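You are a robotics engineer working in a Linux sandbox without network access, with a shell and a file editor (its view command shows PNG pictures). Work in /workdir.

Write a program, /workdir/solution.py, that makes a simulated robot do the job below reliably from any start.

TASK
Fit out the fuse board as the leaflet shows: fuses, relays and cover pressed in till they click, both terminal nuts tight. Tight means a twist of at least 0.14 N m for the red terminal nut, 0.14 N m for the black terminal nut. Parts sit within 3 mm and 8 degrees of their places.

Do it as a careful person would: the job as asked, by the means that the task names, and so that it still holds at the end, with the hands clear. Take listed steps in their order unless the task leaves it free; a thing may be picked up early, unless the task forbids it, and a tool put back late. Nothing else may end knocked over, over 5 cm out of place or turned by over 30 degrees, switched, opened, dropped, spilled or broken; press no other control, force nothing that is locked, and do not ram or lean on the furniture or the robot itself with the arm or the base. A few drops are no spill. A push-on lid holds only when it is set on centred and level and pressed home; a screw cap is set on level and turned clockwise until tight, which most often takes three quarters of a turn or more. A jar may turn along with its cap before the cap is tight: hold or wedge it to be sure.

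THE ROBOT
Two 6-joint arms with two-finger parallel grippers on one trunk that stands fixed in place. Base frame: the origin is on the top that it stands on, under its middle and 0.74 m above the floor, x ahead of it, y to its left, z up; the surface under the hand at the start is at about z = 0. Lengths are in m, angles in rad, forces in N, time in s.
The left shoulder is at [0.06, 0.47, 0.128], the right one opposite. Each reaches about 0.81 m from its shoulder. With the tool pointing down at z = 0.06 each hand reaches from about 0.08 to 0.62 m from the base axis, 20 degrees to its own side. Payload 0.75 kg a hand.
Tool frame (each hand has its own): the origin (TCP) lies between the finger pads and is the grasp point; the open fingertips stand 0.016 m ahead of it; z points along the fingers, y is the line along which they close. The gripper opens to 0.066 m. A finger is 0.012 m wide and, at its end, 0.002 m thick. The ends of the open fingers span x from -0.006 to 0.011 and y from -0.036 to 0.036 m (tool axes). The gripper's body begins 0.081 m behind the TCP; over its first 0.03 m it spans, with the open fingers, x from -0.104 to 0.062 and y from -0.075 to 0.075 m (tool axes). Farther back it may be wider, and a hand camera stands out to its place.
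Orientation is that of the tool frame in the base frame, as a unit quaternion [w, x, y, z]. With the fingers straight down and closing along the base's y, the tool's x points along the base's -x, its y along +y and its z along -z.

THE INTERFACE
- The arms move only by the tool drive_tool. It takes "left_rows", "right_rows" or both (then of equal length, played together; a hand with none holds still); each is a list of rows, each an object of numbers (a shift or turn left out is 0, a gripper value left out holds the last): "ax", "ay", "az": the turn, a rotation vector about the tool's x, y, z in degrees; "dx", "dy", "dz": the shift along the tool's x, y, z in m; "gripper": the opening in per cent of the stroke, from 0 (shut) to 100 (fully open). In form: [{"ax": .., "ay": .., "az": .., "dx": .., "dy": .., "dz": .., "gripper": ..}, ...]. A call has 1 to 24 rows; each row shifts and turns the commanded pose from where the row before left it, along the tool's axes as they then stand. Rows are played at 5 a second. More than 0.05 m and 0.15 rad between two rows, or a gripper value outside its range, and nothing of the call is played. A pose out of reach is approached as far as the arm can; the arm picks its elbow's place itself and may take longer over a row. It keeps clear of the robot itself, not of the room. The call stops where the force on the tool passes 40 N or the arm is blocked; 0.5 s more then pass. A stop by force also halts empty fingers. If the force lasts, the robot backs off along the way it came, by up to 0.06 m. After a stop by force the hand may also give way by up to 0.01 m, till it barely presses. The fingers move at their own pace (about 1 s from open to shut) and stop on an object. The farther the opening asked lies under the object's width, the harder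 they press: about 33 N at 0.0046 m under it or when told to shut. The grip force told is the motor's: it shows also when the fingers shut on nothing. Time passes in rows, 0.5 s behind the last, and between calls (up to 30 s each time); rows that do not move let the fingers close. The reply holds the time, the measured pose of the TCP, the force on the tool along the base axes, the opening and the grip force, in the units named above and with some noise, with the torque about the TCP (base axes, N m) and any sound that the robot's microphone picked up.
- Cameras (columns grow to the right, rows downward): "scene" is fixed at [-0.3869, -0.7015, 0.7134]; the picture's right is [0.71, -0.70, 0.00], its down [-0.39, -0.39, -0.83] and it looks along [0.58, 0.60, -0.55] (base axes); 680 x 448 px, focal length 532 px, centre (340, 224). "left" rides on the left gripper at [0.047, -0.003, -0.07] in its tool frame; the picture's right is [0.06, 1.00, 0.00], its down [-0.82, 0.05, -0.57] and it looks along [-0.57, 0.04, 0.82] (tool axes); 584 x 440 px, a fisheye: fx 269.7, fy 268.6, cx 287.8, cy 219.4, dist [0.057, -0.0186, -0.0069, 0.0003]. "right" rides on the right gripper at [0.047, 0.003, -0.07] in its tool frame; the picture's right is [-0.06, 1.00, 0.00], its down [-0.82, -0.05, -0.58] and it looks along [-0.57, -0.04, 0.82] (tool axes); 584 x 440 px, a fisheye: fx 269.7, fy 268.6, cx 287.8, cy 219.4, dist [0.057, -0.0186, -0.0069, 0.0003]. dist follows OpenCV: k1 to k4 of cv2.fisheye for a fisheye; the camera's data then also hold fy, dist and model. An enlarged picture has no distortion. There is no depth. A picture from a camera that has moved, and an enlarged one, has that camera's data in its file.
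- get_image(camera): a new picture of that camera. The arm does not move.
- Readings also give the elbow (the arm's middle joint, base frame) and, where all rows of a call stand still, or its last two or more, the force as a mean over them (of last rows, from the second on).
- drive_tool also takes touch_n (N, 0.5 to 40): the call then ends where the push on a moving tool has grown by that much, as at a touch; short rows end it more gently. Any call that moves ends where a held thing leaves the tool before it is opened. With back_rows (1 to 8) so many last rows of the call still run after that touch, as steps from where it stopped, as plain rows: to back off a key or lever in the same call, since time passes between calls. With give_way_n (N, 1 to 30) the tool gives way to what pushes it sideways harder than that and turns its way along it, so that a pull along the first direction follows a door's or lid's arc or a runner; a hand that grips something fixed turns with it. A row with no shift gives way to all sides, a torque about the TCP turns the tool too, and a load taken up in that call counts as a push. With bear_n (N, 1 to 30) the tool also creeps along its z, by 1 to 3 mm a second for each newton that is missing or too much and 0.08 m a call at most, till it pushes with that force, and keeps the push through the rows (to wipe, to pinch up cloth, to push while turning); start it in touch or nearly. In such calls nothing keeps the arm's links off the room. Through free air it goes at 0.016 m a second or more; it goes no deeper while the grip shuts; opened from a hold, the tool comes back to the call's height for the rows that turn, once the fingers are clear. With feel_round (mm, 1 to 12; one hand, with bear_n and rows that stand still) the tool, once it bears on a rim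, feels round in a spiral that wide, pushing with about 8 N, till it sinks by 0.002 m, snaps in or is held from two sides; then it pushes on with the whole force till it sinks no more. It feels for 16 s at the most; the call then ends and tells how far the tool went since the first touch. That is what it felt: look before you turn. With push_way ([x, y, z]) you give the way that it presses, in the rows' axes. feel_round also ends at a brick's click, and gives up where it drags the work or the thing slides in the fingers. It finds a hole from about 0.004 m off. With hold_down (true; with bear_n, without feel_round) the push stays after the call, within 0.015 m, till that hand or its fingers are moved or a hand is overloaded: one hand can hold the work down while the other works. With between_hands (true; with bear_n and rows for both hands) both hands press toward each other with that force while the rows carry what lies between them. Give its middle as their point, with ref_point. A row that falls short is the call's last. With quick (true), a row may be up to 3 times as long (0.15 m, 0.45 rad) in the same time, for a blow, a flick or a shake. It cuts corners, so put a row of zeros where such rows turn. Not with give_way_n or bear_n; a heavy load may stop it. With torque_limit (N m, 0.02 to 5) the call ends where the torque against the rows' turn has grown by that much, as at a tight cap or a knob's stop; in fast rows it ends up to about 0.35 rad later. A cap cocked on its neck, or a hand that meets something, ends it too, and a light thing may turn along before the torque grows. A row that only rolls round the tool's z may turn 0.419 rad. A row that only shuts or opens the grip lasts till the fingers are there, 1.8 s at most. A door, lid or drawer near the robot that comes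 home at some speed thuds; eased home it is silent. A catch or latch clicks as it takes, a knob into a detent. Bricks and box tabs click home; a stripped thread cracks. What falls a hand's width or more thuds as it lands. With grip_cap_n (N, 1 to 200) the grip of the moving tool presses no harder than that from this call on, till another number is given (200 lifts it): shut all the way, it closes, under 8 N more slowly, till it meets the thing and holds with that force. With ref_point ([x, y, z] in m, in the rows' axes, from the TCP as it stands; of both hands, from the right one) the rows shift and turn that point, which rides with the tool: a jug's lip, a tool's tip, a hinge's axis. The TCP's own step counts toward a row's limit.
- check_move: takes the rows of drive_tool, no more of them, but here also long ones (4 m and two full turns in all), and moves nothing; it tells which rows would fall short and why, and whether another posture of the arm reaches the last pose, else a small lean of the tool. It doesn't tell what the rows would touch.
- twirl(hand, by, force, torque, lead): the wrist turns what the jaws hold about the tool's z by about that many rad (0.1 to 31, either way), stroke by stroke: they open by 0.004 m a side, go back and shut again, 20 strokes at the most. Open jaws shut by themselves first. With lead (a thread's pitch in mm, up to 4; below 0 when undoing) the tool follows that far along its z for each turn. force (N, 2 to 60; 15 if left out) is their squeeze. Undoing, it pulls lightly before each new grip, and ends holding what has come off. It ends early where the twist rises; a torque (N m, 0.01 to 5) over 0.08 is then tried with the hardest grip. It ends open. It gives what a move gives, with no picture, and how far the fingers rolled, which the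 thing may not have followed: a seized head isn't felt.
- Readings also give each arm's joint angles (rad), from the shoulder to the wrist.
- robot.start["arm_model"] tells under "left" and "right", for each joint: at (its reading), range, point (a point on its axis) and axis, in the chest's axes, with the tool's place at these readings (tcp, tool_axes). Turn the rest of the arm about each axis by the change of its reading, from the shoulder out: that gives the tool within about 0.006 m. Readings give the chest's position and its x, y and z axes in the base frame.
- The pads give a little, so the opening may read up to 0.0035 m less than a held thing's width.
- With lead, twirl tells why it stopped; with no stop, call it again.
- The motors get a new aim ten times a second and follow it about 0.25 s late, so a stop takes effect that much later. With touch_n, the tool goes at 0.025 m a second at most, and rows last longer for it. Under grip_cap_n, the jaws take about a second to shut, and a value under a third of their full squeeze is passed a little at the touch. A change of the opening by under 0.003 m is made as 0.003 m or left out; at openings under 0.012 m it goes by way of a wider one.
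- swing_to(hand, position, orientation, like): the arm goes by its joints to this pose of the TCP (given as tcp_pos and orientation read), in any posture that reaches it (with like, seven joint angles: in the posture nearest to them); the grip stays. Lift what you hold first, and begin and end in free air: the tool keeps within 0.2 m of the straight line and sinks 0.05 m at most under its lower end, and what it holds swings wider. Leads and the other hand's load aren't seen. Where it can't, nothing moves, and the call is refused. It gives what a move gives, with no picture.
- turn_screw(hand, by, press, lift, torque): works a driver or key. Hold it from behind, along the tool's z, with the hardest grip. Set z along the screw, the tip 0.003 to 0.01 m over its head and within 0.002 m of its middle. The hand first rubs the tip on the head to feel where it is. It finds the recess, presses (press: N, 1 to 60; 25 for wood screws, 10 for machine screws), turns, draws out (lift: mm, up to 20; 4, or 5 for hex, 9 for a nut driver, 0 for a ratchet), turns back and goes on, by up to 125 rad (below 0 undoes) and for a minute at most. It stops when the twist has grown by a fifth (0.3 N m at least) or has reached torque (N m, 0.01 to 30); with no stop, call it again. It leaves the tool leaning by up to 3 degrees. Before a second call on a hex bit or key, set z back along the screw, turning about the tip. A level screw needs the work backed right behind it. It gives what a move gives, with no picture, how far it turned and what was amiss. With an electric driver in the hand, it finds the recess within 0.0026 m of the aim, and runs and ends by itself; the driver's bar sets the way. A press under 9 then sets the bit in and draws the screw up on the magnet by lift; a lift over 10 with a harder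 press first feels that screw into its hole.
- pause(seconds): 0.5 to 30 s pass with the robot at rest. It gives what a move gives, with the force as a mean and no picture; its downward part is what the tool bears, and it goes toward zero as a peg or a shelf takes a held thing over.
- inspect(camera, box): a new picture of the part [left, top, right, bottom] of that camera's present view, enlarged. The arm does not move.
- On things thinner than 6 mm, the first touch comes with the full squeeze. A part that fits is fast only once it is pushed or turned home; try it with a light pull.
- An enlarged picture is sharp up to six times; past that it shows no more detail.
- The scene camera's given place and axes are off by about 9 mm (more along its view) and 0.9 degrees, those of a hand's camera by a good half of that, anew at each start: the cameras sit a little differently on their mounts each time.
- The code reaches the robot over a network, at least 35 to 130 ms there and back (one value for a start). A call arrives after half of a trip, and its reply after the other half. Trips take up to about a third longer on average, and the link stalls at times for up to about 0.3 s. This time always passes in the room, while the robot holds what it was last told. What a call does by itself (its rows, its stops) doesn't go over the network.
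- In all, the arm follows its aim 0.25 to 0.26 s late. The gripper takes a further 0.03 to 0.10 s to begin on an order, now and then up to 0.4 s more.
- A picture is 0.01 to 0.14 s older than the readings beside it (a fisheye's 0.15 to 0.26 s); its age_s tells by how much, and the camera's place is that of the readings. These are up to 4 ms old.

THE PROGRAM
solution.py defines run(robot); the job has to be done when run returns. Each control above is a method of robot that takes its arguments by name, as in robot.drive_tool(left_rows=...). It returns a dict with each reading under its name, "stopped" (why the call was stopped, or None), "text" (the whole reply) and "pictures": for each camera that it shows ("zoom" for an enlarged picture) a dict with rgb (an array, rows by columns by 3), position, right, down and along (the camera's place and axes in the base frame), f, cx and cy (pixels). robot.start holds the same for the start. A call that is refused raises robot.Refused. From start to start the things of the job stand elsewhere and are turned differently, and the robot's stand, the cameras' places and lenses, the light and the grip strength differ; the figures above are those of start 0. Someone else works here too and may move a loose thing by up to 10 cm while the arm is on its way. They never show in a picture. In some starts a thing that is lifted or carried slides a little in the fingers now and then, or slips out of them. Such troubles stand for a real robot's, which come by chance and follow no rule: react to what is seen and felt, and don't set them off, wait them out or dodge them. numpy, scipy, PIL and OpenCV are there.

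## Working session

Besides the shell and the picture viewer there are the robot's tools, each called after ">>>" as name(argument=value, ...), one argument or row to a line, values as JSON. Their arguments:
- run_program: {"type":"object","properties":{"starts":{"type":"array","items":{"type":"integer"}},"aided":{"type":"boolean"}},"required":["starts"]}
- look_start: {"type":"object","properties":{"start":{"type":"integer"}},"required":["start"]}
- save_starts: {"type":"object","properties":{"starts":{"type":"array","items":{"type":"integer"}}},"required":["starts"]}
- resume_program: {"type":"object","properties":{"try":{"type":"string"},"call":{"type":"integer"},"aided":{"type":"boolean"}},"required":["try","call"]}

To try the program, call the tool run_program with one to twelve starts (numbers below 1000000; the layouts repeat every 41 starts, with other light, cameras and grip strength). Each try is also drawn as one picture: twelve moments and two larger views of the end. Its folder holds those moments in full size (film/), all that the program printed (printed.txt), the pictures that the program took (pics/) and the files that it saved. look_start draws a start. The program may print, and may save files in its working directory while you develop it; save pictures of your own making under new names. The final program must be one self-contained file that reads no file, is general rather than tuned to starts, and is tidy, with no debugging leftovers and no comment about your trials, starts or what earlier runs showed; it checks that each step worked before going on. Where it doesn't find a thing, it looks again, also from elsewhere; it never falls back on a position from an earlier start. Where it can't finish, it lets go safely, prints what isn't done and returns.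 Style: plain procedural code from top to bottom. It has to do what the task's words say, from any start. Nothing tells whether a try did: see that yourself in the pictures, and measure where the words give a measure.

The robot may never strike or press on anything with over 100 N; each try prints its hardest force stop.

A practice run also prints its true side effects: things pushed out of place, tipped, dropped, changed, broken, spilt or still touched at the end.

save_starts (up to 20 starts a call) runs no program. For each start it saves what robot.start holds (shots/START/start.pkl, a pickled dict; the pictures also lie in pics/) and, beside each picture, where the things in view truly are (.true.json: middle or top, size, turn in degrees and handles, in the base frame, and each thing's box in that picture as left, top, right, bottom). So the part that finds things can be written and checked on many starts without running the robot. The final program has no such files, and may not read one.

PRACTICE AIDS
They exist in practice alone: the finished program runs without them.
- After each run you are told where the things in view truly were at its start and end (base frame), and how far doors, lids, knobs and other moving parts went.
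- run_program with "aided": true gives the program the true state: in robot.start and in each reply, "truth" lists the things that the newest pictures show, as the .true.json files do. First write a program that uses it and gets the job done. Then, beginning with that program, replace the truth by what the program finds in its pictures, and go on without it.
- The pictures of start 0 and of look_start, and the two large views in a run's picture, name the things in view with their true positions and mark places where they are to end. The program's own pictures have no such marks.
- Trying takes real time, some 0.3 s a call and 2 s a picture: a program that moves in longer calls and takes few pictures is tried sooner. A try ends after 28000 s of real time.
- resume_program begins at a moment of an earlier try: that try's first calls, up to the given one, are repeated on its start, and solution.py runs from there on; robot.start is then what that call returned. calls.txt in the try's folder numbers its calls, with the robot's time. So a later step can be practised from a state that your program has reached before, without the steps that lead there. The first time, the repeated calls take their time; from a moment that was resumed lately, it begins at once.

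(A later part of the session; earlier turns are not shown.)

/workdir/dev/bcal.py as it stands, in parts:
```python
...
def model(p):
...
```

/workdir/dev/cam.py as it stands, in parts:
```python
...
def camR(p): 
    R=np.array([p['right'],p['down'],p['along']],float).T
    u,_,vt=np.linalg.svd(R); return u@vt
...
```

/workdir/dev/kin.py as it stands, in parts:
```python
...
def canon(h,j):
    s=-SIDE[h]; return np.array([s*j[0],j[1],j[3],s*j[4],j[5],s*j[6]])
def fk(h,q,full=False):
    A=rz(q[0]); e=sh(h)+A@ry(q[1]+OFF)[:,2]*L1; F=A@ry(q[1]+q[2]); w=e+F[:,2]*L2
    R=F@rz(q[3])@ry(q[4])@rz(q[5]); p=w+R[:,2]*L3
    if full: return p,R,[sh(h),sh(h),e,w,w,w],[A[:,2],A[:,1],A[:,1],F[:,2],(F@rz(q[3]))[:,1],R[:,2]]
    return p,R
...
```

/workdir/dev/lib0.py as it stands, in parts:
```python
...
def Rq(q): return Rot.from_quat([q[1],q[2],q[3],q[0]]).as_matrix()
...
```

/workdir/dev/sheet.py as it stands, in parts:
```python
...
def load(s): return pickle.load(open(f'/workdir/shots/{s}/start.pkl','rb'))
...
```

View /workdir/view/a.png

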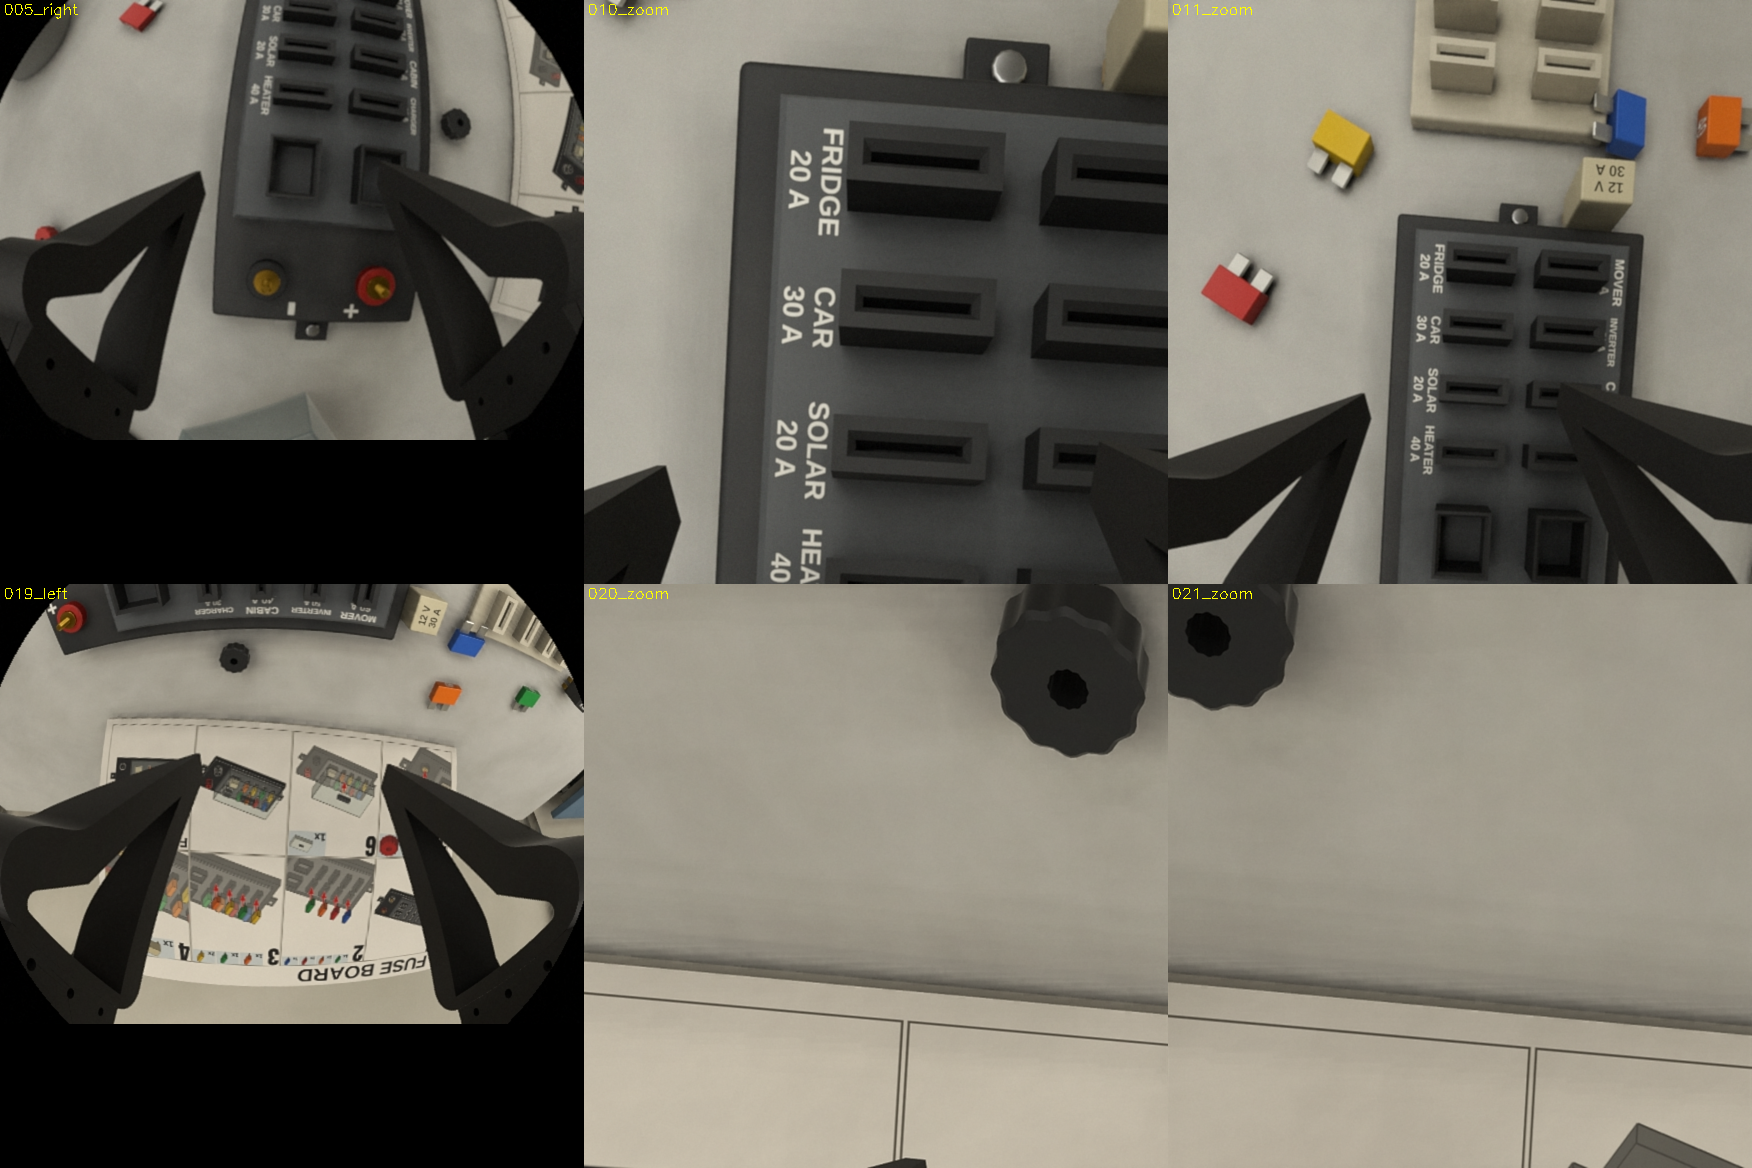

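```bash
cd /workdir/dev && rm -f V.pkl V2.pkl V4.pkl && python3 aerr.py 2>&1 | head -22; python3 - <<'E'
import pickle, numpy as np
from kin import *
from lib0 import Rq
from cam import camR
np.set_printoptions(precision=4,suppress=True,linewidth=170)
E=[];M=[];P=[]
for s in range(40):
    d=pickle.load(open(f'/workdir/shots/{s}/start.pkl','rb'))
    for h in ('left','right'):
        q=canon(h,d[h+'_joint angles']); p,R=fk(h,q); E.append(p-d[h+'_tcp_pos']); P.append(np.r_[d[h+'_tcp_pos'],q])
        pic=d['pictures'][h]; Rr=Rq(d[h+'_orientation']); M.append(np.r_[Rr.T@(pic['position']-np.array(d[h+'_tcp_pos'])),Rot.from_matrix(Rr.T@camR(pic)).as_rotvec(),pic['f'],pic['cx'],pic['cy']])
print(np.abs(E).max(0)); M=np.array(M); P=np.array(P)
for k in (0,1): print(M[k::2].mean(0),M[k::2].std(0)); print(P[k::2].min(0),P[k::2].max(0))
print({k:v for k,v in d.items() if k not in('pictures','text','arm_model')}); print({k:v for k,v in pic.items() if k!='rgb'})
E
```

```text
rms [0.12 0.12 0.07 0.6  0.42 0.39] board [  8.   -20.08  -0.84  -2.3 ]
  off [ 0.66  0.18  0.19 -1.7   0.28 -2.65] comp [ 0. -0.  0. -0.  0.  0.] lash [-0. -0.  0. -0.  0. -0.] 
    cam [-0.43  1.64 -2.09] [ 0.14 -3.19 -2.06] base [ 0.  0. -0.] [ 0. -0.  0.]
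  off [-1.61  0.81 -0.98  3.71  0.24 -0.61] comp [-0. -0.  0.  0. -0.  0.] lash [ 0.  0. -0.  0. -0. -0.] 
    cam [ 0.42 -0.49  1.21] [-0.29 -1.49  2.73] base [0. 0. 0.] [0. 0. 0.]
rms [0.1  0.12 0.08 0.55 0.4  0.23] board [  9.78 -20.12  -1.23  -3.19]
  off [ 0.46  0.63  0.41 -1.67  0.21 -2.83] comp [ -0.    -0.74  -2.07  -4.56   6.4  -15.45] lash [ 0.  0. -0.  0. -0. -0.] 
    cam [-0.41  1.65 -2.09] [ 0.07 -3.16 -1.89] base [0. 0. 0.] [-0. -0.  0.]
  off [-1.42  1.35 -0.67  3.67  0.12 -0.37] comp [-0.   -0.81 -2.63 -3.79 11.05  8.6 ] lash [-0. -0. -0.  0. -0. -0.] 
    cam [ 0.4  -0.44  1.2 ] [-0.29 -1.45  2.71] base [0. 0. 0.] [0. 0. 0.]
rms [0.1  0.12 0.08 0.54 0.39 0.23] board [  9.78 -20.13  -1.22  -3.22]
  off [ 0.46  0.31  0.2  -1.67  0.2  -2.83] comp [ -0.    -0.73  -2.05  -2.1    9.82 -15.8 ] lash [ 0.    0.31  0.2  -0.03 -0.03  0.  ] 
    cam [-0.41  1.66 -2.1 ] [ 0.07 -3.16 -1.87] base [ 0. -0. -0.] [0. 0. 0.]
  off [-1.42  0.68 -0.33  3.68  0.13 -0.35] comp [-0.   -0.82 -2.72 -1.29 16.35  5.38] lash [ 0.    0.68 -0.33 -0.03 -0.08  0.02] 
    cam [ 0.41 -0.42  1.18] [-0.28 -1.46  2.67] base [0. 0. 0.] [0. 0. 0.]
rms [0.07 0.08 0.05 0.29 0.24 0.19] board [ 10.59 -18.35   2.37   0.12]
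  off [ 0.29 -0.06  0.39 -1.63  0.42 -2.71] comp [ 0.   -0.17 -3.17 -5.37  4.53 -5.66] lash [-0.   -0.06  0.39 -0.01 -0.03  0.01] 
    cam [-0.42  1.74 -2.27] [ 0.31 -3.24 -3.17] base [-0.17  0.06  0.29] [2.71 2.69 0.25]
  off [-0.45  0.05 -0.11  3.65  0.29  0.43] comp [ 0.   -0.05 -2.71 -6.62  4.05  3.42] lash [ 0.    0.05 -0.11 -0.   -0.01  0.01] 
    cam [ 0.4  -0.13  0.8 ] [-0.11 -1.79  1.29] base [ 0.38  0.22 -0.45] [-2.71 -2.69 -0.25]
right [ 0.89 -0.23  2.31  0.42  0.43  1.05] [2.93 3.1  0.05 0.33 0.09] [ 0.13 -0.1  -0.04 -0.19  0.15 -0.07]
right [ 1.38  0.65  0.8  -0.45  2.01 -0.32] [ 7.63  3.1   0.19 -0.03 -0.05] [ 0.05  0.06  0.05 -0.04 -0.1   0.56]
[0.0007 0.0011 0.0012]
[  0.0475  -0.0029  -0.069   -0.4898  -0.4611   1.4591 269.7    287.8    219.4   ] [0.0007 0.0006 0.0003 0.0013 0.0012 0.0011 0.     0.     0.    ]
[ 0.2717  0.0204  0.2238 -1.101  -0.276   0.689  -0.002   1.578  -1.096 ] [ 0.4275  0.4569  0.3551 -0.049   0.602   1.77    0.002   2.     -0.049 ]
[  0.047    0.0031  -0.069   -0.4686  -0.4981   1.5747 269.7    287.8    219.4   ] [0.001  0.0008 0.0003 0.0011 0.0012 0.0011 0.     0.     0.    ]
[ 0.2669 -0.4698  0.2033  0.002  -0.07    0.251  -0.002   1.491  -0.002 ] [0.3956 0.0029 0.3041 1.119  0.838  1.731  0.002  2.07   1.117 ]
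{'stopped': None, 't': 0.0, 'left_tcp_pos': [0.3582, 0.2139, 0.2255], 'left_orientation': [-0.006, 0.002, 1.0, 0.006], 'left_wrist_force': [0.6, -0.4, 0.6], 'left_wrist_torque': [0.0, 0.01, 0.0], 'left_grip_width': 0.066, 'left_gripper_force': 0.1, 'left_joint angles': [0.71, 0.126, 0.0, 1.422, 0.0, 1.611, 0.705], 'left_elbow': [0.1332, 0.407, 0.418], 'right_tcp_pos': [0.2759, -0.0841, 0.2747], 'right_orientation': [-0.004, -0.003, 1.0, -0.007], 'right_wrist_force': [0.0, 0.1, 0.6], 'right_wrist_torque': [-0.03, -0.03, -0.01], 'right_grip_width': 0.066, 'right_gripper_force': 0.0, 'right_joint angles': [1.059, 0.346, 0.0, 0.941, 0.002, 1.873, 1.054], 'right_elbow': [0.137, -0.3331, 0.3899], 'chest position': [-0.0, 0.0001, 0.1281], 'chest axes': [[1.0, -0.0002, 0.0], [0.0002, 1.0, 0.0], [0.0, 0.0, 1.0]]}
{'position': array([ 0.2301, -0.0795,  0.3442]), 'right': array([ 0.0538,  0.9985, -0.0151]), 'down': array([ 0.8216, -0.0356,  0.569 ]), 'along': array([ 0.5675, -0.043 , -0.8222]), 'f': 269.7, 'cx': 287.8, 'cy': 219.4, 'fy': 268.6, 'dist': array([ 0.057 , -0.0186, -0.0069,  0.0003]), 'model': 'fisheye', 'age_s': 0.226}
```

```bash
cd /workdir/dev && python3 - <<'E'
import pickle, numpy as np, cv2
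ims=[];acc={}
for s in range(40):
    d=pickle.load(open(f'/workdir/shots/{s}/start.pkl','rb'))
    for h in ('left','right'):
        g=d['pictures'][h]['rgb'].astype(np.float32).mean(2); acc.setdefault(h,[]).append(g/np.percentile(g,80))
    if s<6: ims.append(d['pictures']['right']['rgb'][:,:,::-1])
top=[cv2.cvtColor(np.clip(np.mean(acc[h],0)*255,0,255).astype(np.uint8),cv2.COLOR_GRAY2BGR) for h in acc]
top.append(cv2.cvtColor(np.clip(np.max(acc['right'],0)*255,0,255).astype(np.uint8),cv2.COLOR_GRAY2BGR))
cv2.imwrite('/workdir/view/a.png',np.vstack([np.hstack(top),np.hstack(ims[:3]),np.hstack(ims[3:])]))
E
```

```text
(no output)
```

View /workdir/view/a.png

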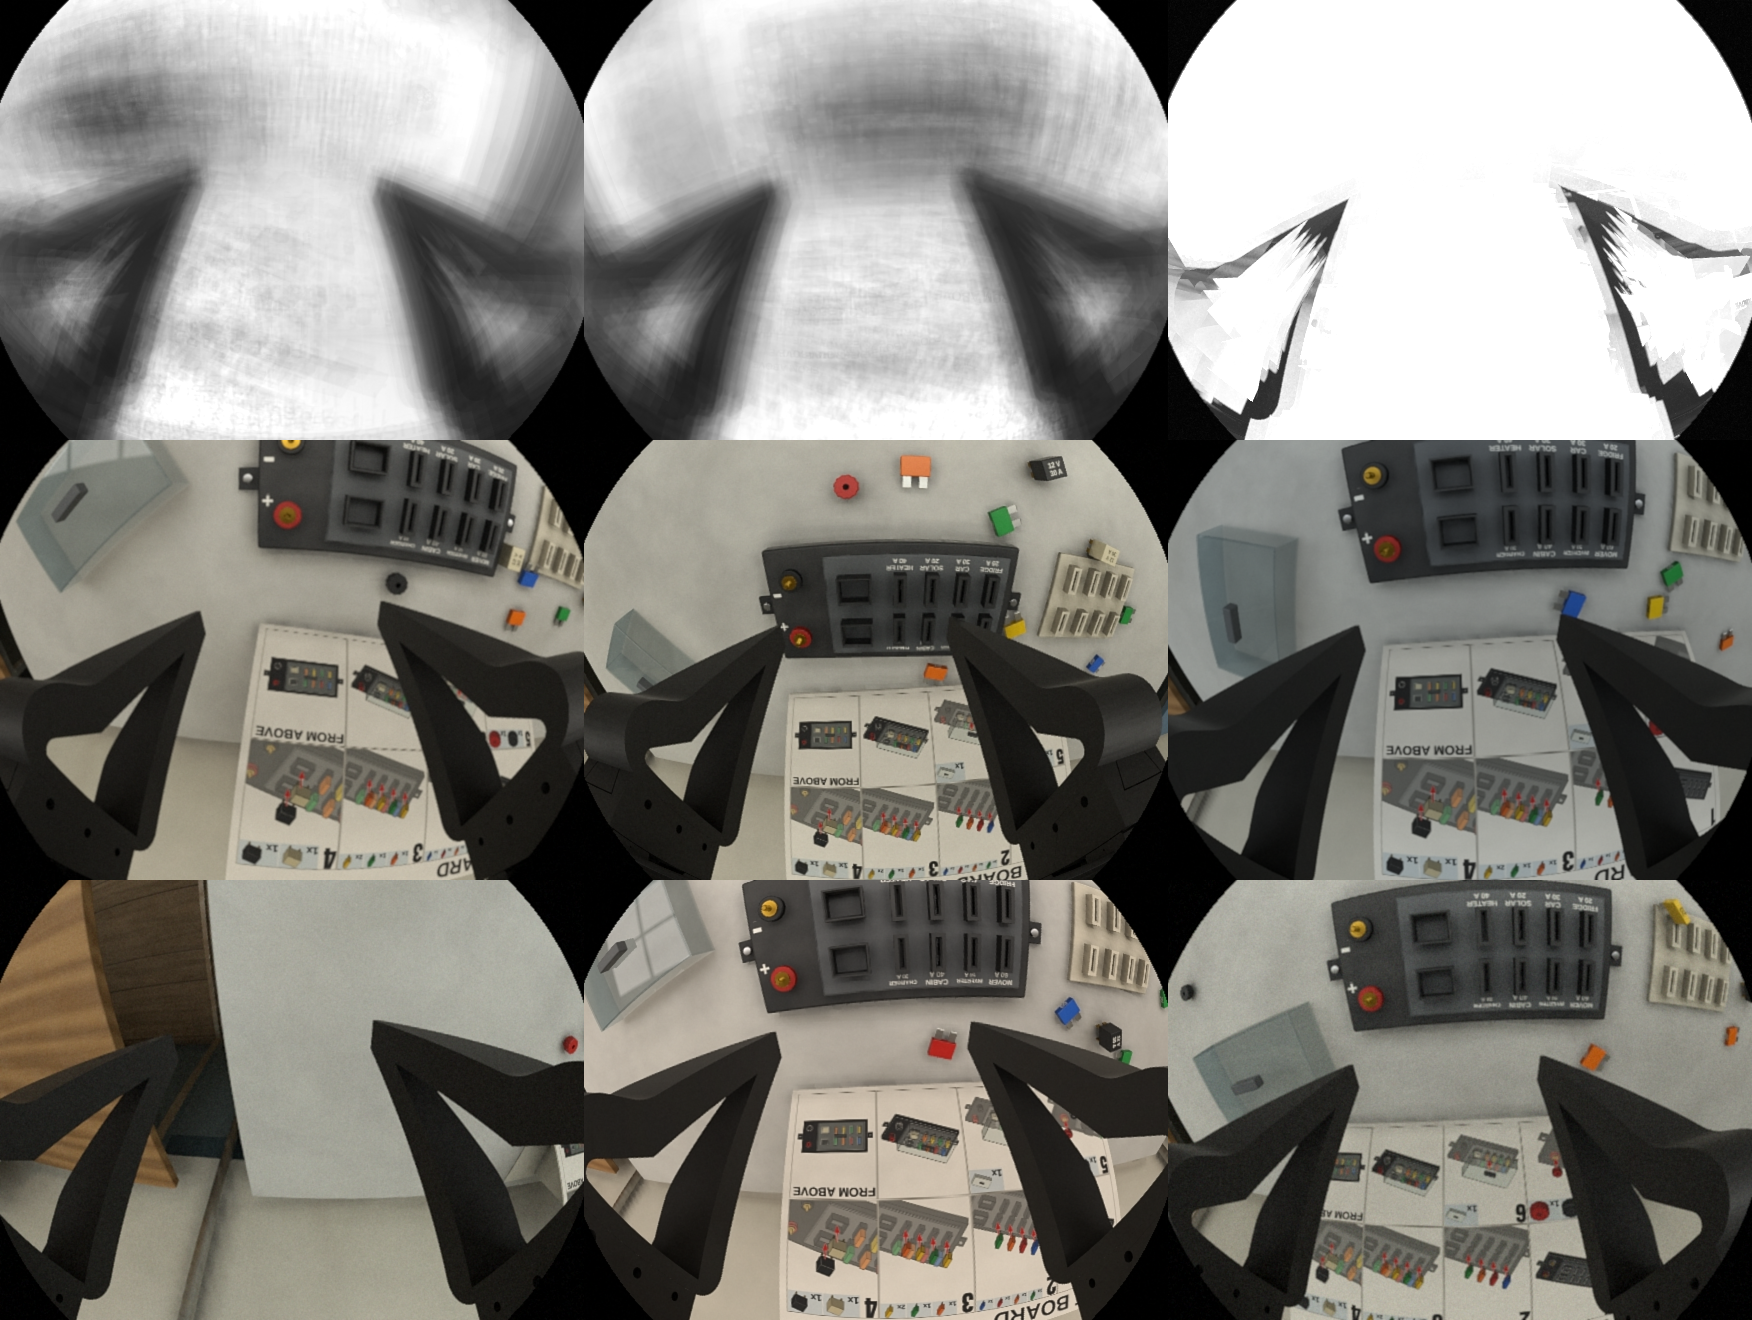

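```bash
mkdir -p /workdir/src && cd /workdir/src && cat > p1_arms.py <<'E'
"""Fits out the fuse board: fuses, relays, terminal nuts and cover, in the leaflet's order.

The arms' readings are calibrated against the board, which is fixed. Each part is found with the
hand cameras, gripped so that it can be turned upright, measured in the fingers and put in.
Poses are 4 x 4 matrices in the base frame; lengths are in metres unless a name says otherwise.
"""
from types import SimpleNamespace as Record

import cv2
import numpy as np
from scipy.optimize import least_squares
from scipy.spatial.transform import Rotation

MM = 0.001
DEG = np.pi / 180
X, Y, Z = 0, 1, 2


class Setback(Exception):
    """A step did not work; it can be tried again after a new look."""


# ---------------------------------------------------------------- poses

def spin(axis, angle):
    angle = np.asarray(angle, float)
    pose = np.tile(np.eye(4), angle.shape + (1, 1))
    i, j = (axis + 1) % 3, (axis + 2) % 3
    pose[..., i, i] = pose[..., j, j] = np.cos(angle)
    pose[..., j, i], pose[..., i, j] = np.sin(angle), -np.sin(angle)
    return pose


def shift(x=0.0, y=0.0, z=0.0):
    pose = np.tile(np.eye(4), np.broadcast(x, y, z).shape + (1, 1))
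    pose[..., 0, 3], pose[..., 1, 3], pose[..., 2, 3] = x, y, z
    return pose


def on_table(x, y, yaw):
    return shift(x, y) @ spin(Z, yaw)


def from_twist(twist):
    """The pose of a rotation vector followed by a translation."""
    twist = np.asarray(twist, float)
    pose = shift(twist[..., 3], twist[..., 4], twist[..., 5])
    pose[..., :3, :3] = Rotation.from_rotvec(twist[..., :3]).as_matrix()
    return pose


def to_twist(pose):
    return np.concatenate([Rotation.from_matrix(pose[..., :3, :3]).as_rotvec(), pose[..., :3, 3]], -1)


def inverse(pose):
    return np.linalg.inv(pose)


def carry(pose, points):
    return points @ np.swapaxes(pose[..., :3, :3], -1, -2) + pose[..., None, :3, 3]


def length(vectors):
    return np.linalg.norm(vectors, axis=-1)


def unit(vectors):
    return vectors / np.maximum(length(vectors), 1e-12)[..., None]


def apart(first, second):
    """Distance and angle between two poses."""
    twist = to_twist(inverse(first) @ second)
    return length(twist[..., 3:]), length(twist[..., :3])


def grid(*axes):
    return [values.ravel() for values in np.meshgrid(*axes, indexing="ij")]


# ---------------------------------------------------------------- kinematics

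UPPER_ARM, ELBOW_SET, FOREARM, HAND = 0.30594, 0.1974, 0.3, 0.2
JOINT_LOW = np.array([-2.6, -1.6, 0.14, -2.9, 0.3, -2.95])
JOINT_HIGH = np.array([2.6, 1.12, 2.9, 2.9, 2.12, 2.95])
STIFFNESS = np.array([70.0, 290.0, 230.0, 65.0, 105.0, 30.0])
FRICTION = np.array([2.0, 9.0, 7.0, 2.5, 2.5, 2.5]) * 1e-3
STROKE = 0.066

# An arm's errors: joint offsets, sag under gravity, the camera's mount and the arm's foot.
OFFSETS, SAG, MOUNT, FOOT = slice(0, 6), slice(6, 10), slice(10, 16), slice(16, 22)
ERROR_SPREAD = np.r_[[0.035] * 6, 0.002, 0.003, 0.01, 0.01, [0.025] * 3, [0.004] * 3,
                     [0.004] * 3, 0.003, 0.003, 0.001]
NO_ERRORS = np.zeros(22)


def droop(joints, errors):
    """How far each joint truly is from its reading."""
    _, shoulder, elbow, roll, pitch, _ = np.moveaxis(joints, -1, 0)
    slope = shoulder + elbow
    hand = np.cos(pitch) * np.sin(slope) + np.sin(pitch) * np.cos(roll) * np.cos(slope)
    on_elbow = 3.2 * np.sin(slope) + 0.5 * hand
    loads = [6.0 * np.sin(shoulder + ELBOW_SET) + on_elbow - 4.0, on_elbow - 3.0,
             -0.5 * np.sin(slope) * np.sin(pitch) * np.sin(roll),
             0.5 * (np.cos(slope) * np.sin(pitch) + np.sin(slope) * np.cos(pitch) * np.cos(roll))]
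    result = np.zeros_like(joints) + errors[OFFSETS]
    result[..., 1:5] += np.stack(loads, -1) * errors[SAG]
    return result


def link_poses(arm, joints, errors=None):
    """Upper arm, forearm and tool at these joint readings."""
    errors = arm.errors if errors is None else errors
    angles = np.moveaxis(joints + droop(joints, errors), -1, 0)
    upper = arm.shoulder @ from_twist(errors[FOOT]) @ spin(Z, angles[0]) @ spin(Y, angles[1] + ELBOW_SET)
    fore = upper @ shift(z=UPPER_ARM) @ spin(Y, angles[2] - ELBOW_SET)
    tool = fore @ shift(z=FOREARM) @ spin(Z, angles[3]) @ spin(Y, angles[4]) @ spin(Z, angles[5]) @ shift(z=HAND)
    return upper, fore, tool


def tool_pose(arm, joints=None, errors=None):
    return link_poses(arm, arm.joints if joints is None else joints, errors)[2]


def solve_joints(arm, tool, errors=None):
    """The joint readings that bring the tool to a pose; NaN where it is out of reach."""
    errors = arm.errors if errors is None else errors
    wrist = inverse(arm.shoulder @ from_twist(errors[FOOT])) @ tool @ shift(z=-HAND)
    x, y, z = np.moveaxis(wrist[..., :3, 3], -1, 0)
    span, lean, waist = length(wrist[..., :3, 3]), np.arctan2(np.hypot(x, y), z), np.arctan2(y, x)
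    with np.errstate(invalid="ignore"):
        upper = lean - np.arccos((UPPER_ARM ** 2 + span ** 2 - FOREARM ** 2) / (2 * UPPER_ARM * span))
        fore = lean + np.arccos((FOREARM ** 2 + span ** 2 - UPPER_ARM ** 2) / (2 * FOREARM * span))
    rest = spin(Y, -fore) @ spin(Z, -waist) @ wrist
    angles = np.stack([waist, upper - ELBOW_SET, fore - upper + ELBOW_SET,
                       np.arctan2(rest[..., 1, 2], rest[..., 0, 2]), np.arccos(np.clip(rest[..., 2, 2], -1, 1)),
                       np.arctan2(rest[..., 2, 1], -rest[..., 2, 0])], -1)
    return angles - droop(angles - errors[OFFSETS], errors)


def joint_room(joints):
    """The distance from the nearest joint limit; negative where there is no solution."""
    return np.nan_to_num(np.minimum(joints - JOINT_LOW, JOINT_HIGH - joints).min(-1), nan=-1.0)


def push_lead(arm, joints, force):
    """How far the soft joints must be led for the tool to push with this force."""
    moved = tool_pose(arm, joints + 1e-5 * np.eye(6))[:, :3, 3] - tool_pose(arm, joints)[:3, 3]
    return moved @ force / 1e-5 / STIFFNESS


# ---------------------------------------------------------------- motion

def camera_frame(picture):
    pose = shift(*picture["position"])
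    axes = np.array([picture["right"], picture["down"], picture["along"]]).T
    pose[:3, :3] = Rotation.from_matrix(axes).as_matrix()
    return pose


def take_readings(arm, reply):
    w, x, y, z = reply[arm.name + "_orientation"]
    tool = shift(*reply[arm.name + "_tcp_pos"])
    tool[:3, :3] = Rotation.from_quat([x, y, z, w]).as_matrix()
    arm.joints = solve_joints(arm, tool, NO_ERRORS)
    arm.width = reply[arm.name + "_grip_width"]
    arm.force = np.array(reply[arm.name + "_wrist_force"])
    arm.stopped, arm.heard = reply["stopped"], reply["text"]


def make_arm(robot, name, side):
    arm = Record(robot=robot, name=name, side=side, shoulder=shift(0.06, 0.47 * side, 0.128),
                 errors=NO_ERRORS.copy(), band=np.array([-FRICTION, FRICTION]), held=None, in_hand=None)
    take_readings(arm, robot.start)
    arm.aim = arm.joints
    arm.mount = inverse(tool_pose(arm)) @ camera_frame(robot.start["pictures"][name])
    return arm


def rows_through(arm, aims, pace):
    """Rows that take the commanded pose from the arm's aim through these joint values."""
    rows = []
    for start, end in zip([arm.aim, *aims], aims):
        count = 1
        while True:
            poses = tool_pose(arm, np.linspace(start, end, count + 1), NO_ERRORS)
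            steps = to_twist(inverse(poses[:-1]) @ poses[1:])
            excess = max(length(steps[:, 3:]).max() / (0.047 * pace), length(steps[:, :3]).max() / 0.145,
                         np.abs(end - start).max() / count / 0.16)
            if excess <= 1:
                break
            count = max(count + 1, int(count * excess))
        for step in steps:
            rows.append(dict(zip(("ax", "ay", "az", "dx", "dy", "dz"), map(float, np.r_[step[:3] / DEG, step[3:]]))))
    return rows


def drive(arm, aims, opening=None, pace=1.0, **options):
    """Command a list of joint values. Tells whether the arm got through without a stop."""
    rows = rows_through(arm, aims, pace)
    if opening is not None:
        rows[0]["gripper"] = float(np.clip(100 * opening / STROKE, 0, 100))
    for first in range(0, len(rows), 24):
        take_readings(arm, arm.robot.drive_tool(**{arm.name + "_rows": rows[first:first + 24]}, **options))
        if arm.stopped:
            arm.aim = arm.joints
            return False
    arm.aim = aims[-1]
    return True


def friction_leads(arm, path):
    """For each point of a path, which way each joint pulls against its friction (-1 to 1)."""
    pull, pulls = np.zeros(6), []
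    for step in np.diff([arm.joints, *path], axis=0):
        pull = np.clip(pull + step / 0.0012, -1, 1)
        pulls.append(pull)
    return np.array(pulls)


def follow(arm, path, opening=None, pace=1.0):
    """Run along joint readings, leading each joint by its friction, and come to rest at the last."""
    path = np.array(path)
    pulls = friction_leads(arm, path)
    middle, half = arm.band.mean(0), (arm.band[1] - arm.band[0]) / 2
    aims = list(path + middle + pulls * half)
    last_step = aims[-1] - (aims[-2] if len(aims) > 1 else arm.aim)
    if np.abs(last_step).max() > 0.06:
        aims.insert(-1, aims[-1] - last_step * 0.03 / np.abs(last_step).max())
    if not drive(arm, aims + [aims[-1], aims[-1], path[-1] + middle], opening, pace):
        raise Setback(f"the {arm.name} arm was stopped: {arm.stopped}")
    short = np.clip(path[-1] - arm.joints, -FRICTION, FRICTION)
    arm.band[0] += 0.6 * short * np.maximum(-pulls[-1], 0)
    arm.band[1] += 0.6 * short * np.maximum(pulls[-1], 0)
    arm.band = np.clip(arm.band, [-3 * FRICTION, 0 * FRICTION], [0 * FRICTION, 3 * FRICTION])


def straight(arm, goal, start=None, step=0.012):
    """Joint readings along the straight way of the tool to a pose."""
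    start = tool_pose(arm) if start is None else start
    twist = to_twist(inverse(start) @ goal)
    count = int(max(length(twist[3:]) / step, length(twist[:3]) / 0.1)) + 1
    return solve_joints(arm, start @ from_twist(np.arange(1, count + 1)[:, None] / count * twist))


def glide(arm, goal, opening=None, tolerance=None):
    """Move the tool straight to a pose nearby and, if asked, correct it to within a tolerance."""
    for _ in range(4):
        path = straight(arm, goal)
        if joint_room(path).min() < -0.07:
            raise Setback(f"the {arm.name} arm cannot reach there")
        follow(arm, path, opening)
        if tolerance is None or apart(tool_pose(arm), goal)[0] < tolerance:
            return


def set_fingers(arm, opening, squeeze=200):
    reply = arm.robot.drive_tool(**{arm.name + "_rows": [{"gripper": float(100 * opening / STROKE)}]},
                                 grip_cap_n=squeeze)
    take_readings(arm, reply)
E
cat > p2_edges.py <<'E'


# ---------------------------------------------------------------- cameras

def project(lens, points):
    """Pixels of points given in the fisheye camera's frame."""
    radius = np.maximum(np.hypot(points[..., 0], points[..., 1]), 1e-9)
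    angle = np.minimum(np.arctan2(radius, points[..., 2]), 1.45)
    scale = angle * np.polyval(lens.bend, angle ** 2) / radius
    return lens.centre + lens.focal * points[..., :2] * scale[..., None]


def sight_rays(lens, pixels):
    flat = (pixels - lens.centre) / lens.focal
    angle = radius = np.maximum(length(flat), 1e-9)
    for _ in range(8):
        angle = np.minimum(radius / np.polyval(lens.bend, angle ** 2), 1.45)
    return np.concatenate([flat * (np.sin(angle) / radius)[..., None], np.cos(angle)[..., None]], -1)


def camera_pose(arm, joints, errors=None):
    errors = arm.errors if errors is None else errors
    return tool_pose(arm, joints, errors) @ arm.mount @ from_twist(errors[MOUNT])


def pixels_of(view, points):
    return project(view.lens, carry(inverse(view.pose), points))


def point_at_height(view, pixels, height):
    rays = sight_rays(view.lens, np.asarray(pixels, float)) @ view.pose[:3, :3].T
    return view.pose[:3, 3] + rays * ((height - view.pose[2, 3]) / np.minimum(rays[..., 2:], -1e-3))


def sample(image, pixels):
    pixels = np.asarray(pixels, np.float32)
    values = cv2.remap(image, pixels.reshape(len(pixels), -1, 2), None, cv2.INTER_LINEAR)
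    return values.reshape(pixels.shape[:-1] + image.shape[2:])


def blur(image, sigma):
    return cv2.GaussianBlur(image, (0, 0), sigma)


def paint_hull(mask, pixels, value, grow=0):
    hull = cv2.convexHull(np.round(pixels).astype(np.int32))
    cv2.fillConvexPoly(mask, hull, value)
    if grow:
        cv2.polylines(mask, [hull], True, value, 2 * grow)


def finger_points(width, depths, across):
    """Points on the inner and outer side of each finger, in the tool frame."""
    depth, side, outer = grid(depths, across, [0, 1])
    x = (2.5 * MM + side * (6 * MM + 0.39 * depth))
    y = width / 2 + outer * (2 * MM + 0.42 * depth)
    return [np.stack([x, sign * y, 16 * MM - depth], -1) for sign in (-1, 1)]


def make_view(arm, picture):
    lens = Record(focal=np.array([picture["f"], picture["fy"]]), centre=np.array([picture["cx"], picture["cy"]]),
                  bend=np.r_[picture["dist"][::-1], 1.0])
    rgb = picture["rgb"].astype(np.float32)
    view = Record(arm=arm, joints=arm.joints, width=arm.width, lens=lens, rgb=rgb,
                  grey=blur(np.log(rgb.mean(2) + 12), 0.7))
    place_view(view)
    return view


def place_view(view):
    """Work out, with the present calibration, where a view was taken and what the fingers hide."""
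    view.pose = camera_pose(view.arm, view.joints)
    view.free = np.zeros(view.grey.shape, np.float32)
    cv2.circle(view.free, tuple(int(c) for c in view.lens.centre), 288, 1, -1)
    tool = tool_pose(view.arm, view.joints)
    for near in np.arange(0, 0.085, 0.015):
        for points in finger_points(view.width, [near, near + 0.015], np.linspace(-1, 1, 5)):
            paint_hull(view.free, pixels_of(view, carry(tool, points)), 0, 3)


def look(arm):
    return make_view(arm, arm.robot.get_image(camera=arm.name)["pictures"][arm.name])


# ---------------------------------------------------------------- edge models
# A model lists points on edges, with the two faces that meet there and the way the picture
# changes across the edge (1 rising, -1 falling, 0 not used) as an outline and as a crease.

def edge_samples(start, end, first, second, signs, step):
    count = max(1, int(length(end - start) / step))
    return [[*(start + (end - start) * (k + 0.5) / count), *unit(end - start), *first, *second, *signs]
            for k in range(count)]


def prism_edges(corners_mm, bottom_mm, top_mm, top=(1, 0), bottom=(1, 0), sides=(1, 0), step_mm=4):
    corners = np.c_[corners_mm, np.zeros(len(corners_mm))] * MM
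    following = np.roll(corners, -1, 0)
    normals = np.cross(unit(following - corners), [0, 0, 1])
    up, samples = np.array([0, 0, 1.0]), []
    low, high = up * bottom_mm * MM, up * top_mm * MM
    for start, end, normal, before in zip(corners, following, normals, np.roll(normals, 1, 0)):
        samples += edge_samples(start + high, end + high, up, normal, top, step_mm * MM)
        samples += edge_samples(start + low, end + low, normal, -up, bottom, step_mm * MM)
        samples += edge_samples(start + low, start + high, before, normal, sides, step_mm * MM)
    samples = np.array(samples)
    return samples[samples[:, 12:].any(1)]


def box(x, y, half_x, half_y, bottom, top):
    """Lowest and highest corner of a box given in millimetres."""
    return np.array([[x - half_x, y - half_y, bottom], [x + half_x, y + half_y, top]]) * MM


def box_corners(solid):
    return np.stack(grid(*solid.T), -1)


def box_edges(solid, **signs):
    (x0, y0, z0), (x1, y1, z1) = solid / MM
    return prism_edges([(x0, y0), (x1, y0), (x1, y1), (x0, y1)], z0, z1, **signs)


def circle(x, y, radius, count=24):
    angles = np.arange(count) * 2 * np.pi / count
    return np.c_[x + radius * np.cos(angles), y + radius * np.sin(angles)]


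def make_model(edges, solids=()):
    return Record(edges=np.vstack(edges), solids=np.reshape(solids, (-1, 2, 3)))


def hidden_by(solids, points, eye):
    toward = unit(eye - points) + 1e-9
    crossings = (solids[None] - (points + toward * 1.2 * MM)[:, None, None]) / toward[:, None, None]
    return (crossings.max(2).min(2) > np.maximum(crossings.min(2).max(2), 0)).any(1)


def visible_edges(model, pose, view, free):
    """The edge points in sight: pixels, directions across them, their signs, and how they move with the pose."""
    seen = inverse(view.pose) @ pose
    eye = inverse(seen)[:3, 3]
    points, along, first, second, signs = np.split(model.edges, [3, 6, 9, 12], 1)
    facing = [(unit(eye - points) * face).sum(1) for face in (first, second)]
    outline = (facing[0] > 0) != (facing[1] > 0)
    sign = np.where(outline, signs[:, 0], signs[:, 1] * (np.minimum(*facing) > 0.25))
    pixels = project(view.lens, carry(seen, points))
    keep = (sign != 0) & (sample(free, pixels) > 0.99) & (pixels > 4).all(1) & (pixels < np.array(free.shape[::-1]) - 5).all(1)
    keep[keep] = ~hidden_by(model.solids, points[keep], eye)
    away = np.where(outline[:, None], second + first, second - first)[keep]
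    points, pixels = points[keep], pixels[keep]
    motion = np.stack([project(view.lens, carry(seen, points + 1e-6 * e)) - pixels for e in np.eye(3)], -1) / 1e-6
    across = unit(np.einsum("nij,nj->ni", motion, along[keep]))[:, ::-1] * [1, -1]
    across *= np.sign(np.einsum("ni,nij,nj->n", across, motion, away))[:, None]
    slope = np.einsum("ni,nij->nj", across, motion)
    return Record(pixels=pixels, across=across, sign=sign[keep], outline=outline[keep],
                  slopes=np.c_[np.cross(points, slope), slope])


def edge_offsets(image, edges, reach, faintest):
    """How far the picture's edge lies from each edge point, in pixels; NaN where there is none."""
    if len(edges.pixels) == 0:
        return np.zeros(0)
    steps = np.arange(-reach - 1, reach + 1.1, 0.5)
    line = edges.pixels[:, None] + steps[:, None] * edges.across[:, None]
    along = edges.across[:, None, ::-1] * [1, -1]
    profile = sum(sample(image, line + k * along) for k in (-1.2, 0, 1.2)) / 3
    rise = profile[:, 2:] - profile[:, :-2]
    rise = length(rise) if rise.ndim == 3 else rise * edges.sign[:, None]
    peak = (rise[:, 1:-1] >= rise[:, :-2]) & (rise[:, 1:-1] > rise[:, 2:]) & (rise[:, 1:-1] > faintest)
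    merit = peak * np.sqrt(np.abs(rise[:, 1:-1])) * np.exp(-(steps[2:-2] / reach) ** 2)
    rows, best = np.arange(len(rise)), merit.argmax(1)
    left, middle, right = (rise[rows, best + k] for k in range(3))
    offsets = steps[best + 2] + 0.25 * (left - right) / np.minimum(left - 2 * middle + right, -1e-9)
    return np.where(peak.any(1), offsets, np.nan)


def fit_edges(model, pose, shots, reaches, spread, faintest=0.03):
    """Fit a model to (view, image, free mask) shots. spread: how far the pose may go, as a twist."""
    start, prior = pose, np.diag(1 / np.square(spread))
    for reach in reaches:
        found = [visible_edges(model, pose, view, free) for view, _, free in shots]
        offsets = np.concatenate([edge_offsets(shot[1], edges, reach, faintest) for shot, edges in zip(shots, found)])
        slopes = np.vstack([edges.slopes for edges in found])[np.isfinite(offsets)]
        total, offsets = len(offsets), offsets[np.isfinite(offsets)]
        gone, step = to_twist(inverse(start) @ pose), np.zeros(6)
        for _ in range(4):
            weights = 1 / (1 + ((offsets - slopes @ step) / max(0.5, reach / 4)) ** 2) / (0.3 + reach / 4) ** 2
            knowledge = slopes.T * weights @ slopes
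            step = np.linalg.solve(knowledge + prior, slopes.T * weights @ offsets - prior @ gone)
        pose = pose @ from_twist(step)
    matched = int((np.abs(offsets - slopes @ step) < 0.7).sum())
    return Record(pose=pose, knowledge=knowledge, matched=matched, share=matched / max(total, 1))


def search_edges(model, guesses, shot, reach, count=3):
    """Slide each guessed pose over the picture; return the few poses whose edges then lie best."""
    view, image, free = shot
    soft = blur(image, 2.0)
    gradients = [cv2.Sobel(soft, -1, *order) / 8 * free for order in ((1, 0), (0, 1))]
    moves = np.stack(grid(*[np.arange(-reach, reach + 1, 2.0)] * 2), -1)
    results = []
    for guess in guesses:
        edges = visible_edges(model, guess, view, np.ones_like(free))
        some = slice(None, None, len(edges.pixels) // 120 + 1)
        spots, across = edges.pixels[some] + moves[:, None], (edges.across * edges.sign[:, None])[some]
        if len(across):
            rise = sample(gradients[0], spots) * across[:, 0] + sample(gradients[1], spots) * across[:, 1]
            scores = np.clip(rise, -0.06, 0.06).mean(1)
            before, after = sight_rays(view.lens, edges.pixels.mean(0) + np.array([[0, 0], moves[scores.argmax()]]))
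            turn = from_twist(np.r_[np.cross(before, after), 0, 0, 0])
            results.append((scores.max(), view.pose @ turn @ inverse(view.pose) @ guess))
    return [pose for _, pose in sorted(results, key=lambda result: -result[0])[:count]]
E
cat > /workdir/dev/build.py <<'E'
import glob,sys,os
# build.py [tail.py]: solution.py = src/p*.py (+ a dev tail); also dev/sol.py without the tail
src=''.join(open(f).read() for f in sorted(glob.glob('/workdir/src/p*.py')))
open('/workdir/dev/sol.py','w').write(src)
if len(sys.argv)>1 and sys.argv[1]=='lib': sys.exit()
tail=''.join('\n\n'+open('/workdir/dev/'+f).read() for f in sys.argv[1:])
open('/workdir/solution.py','w').write(src+tail); print(len((src+tail).splitlines()),'lines')
E
cd /workdir && python3 dev/build.py lib && cd dev && python3 - <<'E'
from sol import *
import pickle
ims=[]
for s,h in ((0,'right'),(4,'right'),(3,'left'),(5,'left')):
    d=pickle.load(open(f'/workdir/shots/{s}/start.pkl','rb')); arm=make_arm(Record(start=d),h,1 if h=='left' else -1)
    print(arm.joints.round(3), d[h+'_joint angles'])
    v=make_view(arm,d['pictures'][h]); im=(255*(v.rgb[:,:,::-1]/255)**0.55*(0.7+0.3*v.free[...,None])).astype(np.uint8)
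    ims.append(im)
L=pickle.load(open('/workdir/runs/005_start0/geo0.pkl','rb'))
print([(i,e['box']) for i,e in enumerate(L)])
ims.append(cv2.resize((255*(L[5]['pic']['rgb'][300:,:,::-1]/255)**0.45).astype(np.uint8),(584,284))); ims[-1]=cv2.copyMakeBorder(ims[-1],0,156,0,0,0)
ims.append(cv2.resize((255*(L[4]['pic']['rgb'][400:,:,::-1]/255)**0.45).astype(np.uint8),(584,184))); ims[-1]=cv2.copyMakeBorder(ims[-1],0,256,0,0,0)
cv2.imwrite('/workdir/view/a.png',np.vstack([np.hstack(ims[:3]),np.hstack(ims[3:])]))
E
```

```text
[0.725 0.181 1.346 0.    1.63  0.727] [0.724, 0.183, 0.0, 1.344, 0.0, 1.632, 0.726]
[0.958 0.572 0.742 0.    1.844 0.954] [0.958, 0.576, 0.0, 0.738, 0.002, 1.847, 0.953]
[-0.274 -0.277  1.547  0.003  1.885 -0.273] [0.272, -0.276, 0.0, 1.548, -0.002, 1.885, 0.271]
[-0.677 -0.006  1.585  0.002  1.576 -0.673] [0.677, -0.003, 0.0, 1.583, 0.0, 1.578, 0.674]
[(0, None), (1, [188, 20, 388, 220]), (2, [108, 0, 468, 260]), (3, None), (4, [188, 20, 388, 220]), (5, [108, 0, 468, 260]), (6, None), (7, [188, 20, 388, 220]), (8, [108, 0, 468, 260]), (9, None), (10, [150, 70, 250, 170]), (11, [230, 70, 330, 170]), (12, [130, 150, 250, 270]), (13, [220, 150, 340, 270]), (14, [295, 215, 375, 275]), (15, [365, 250, 445, 315]), (16, [240, 185, 330, 240]), (17, [460, 295, 580, 390])]
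```

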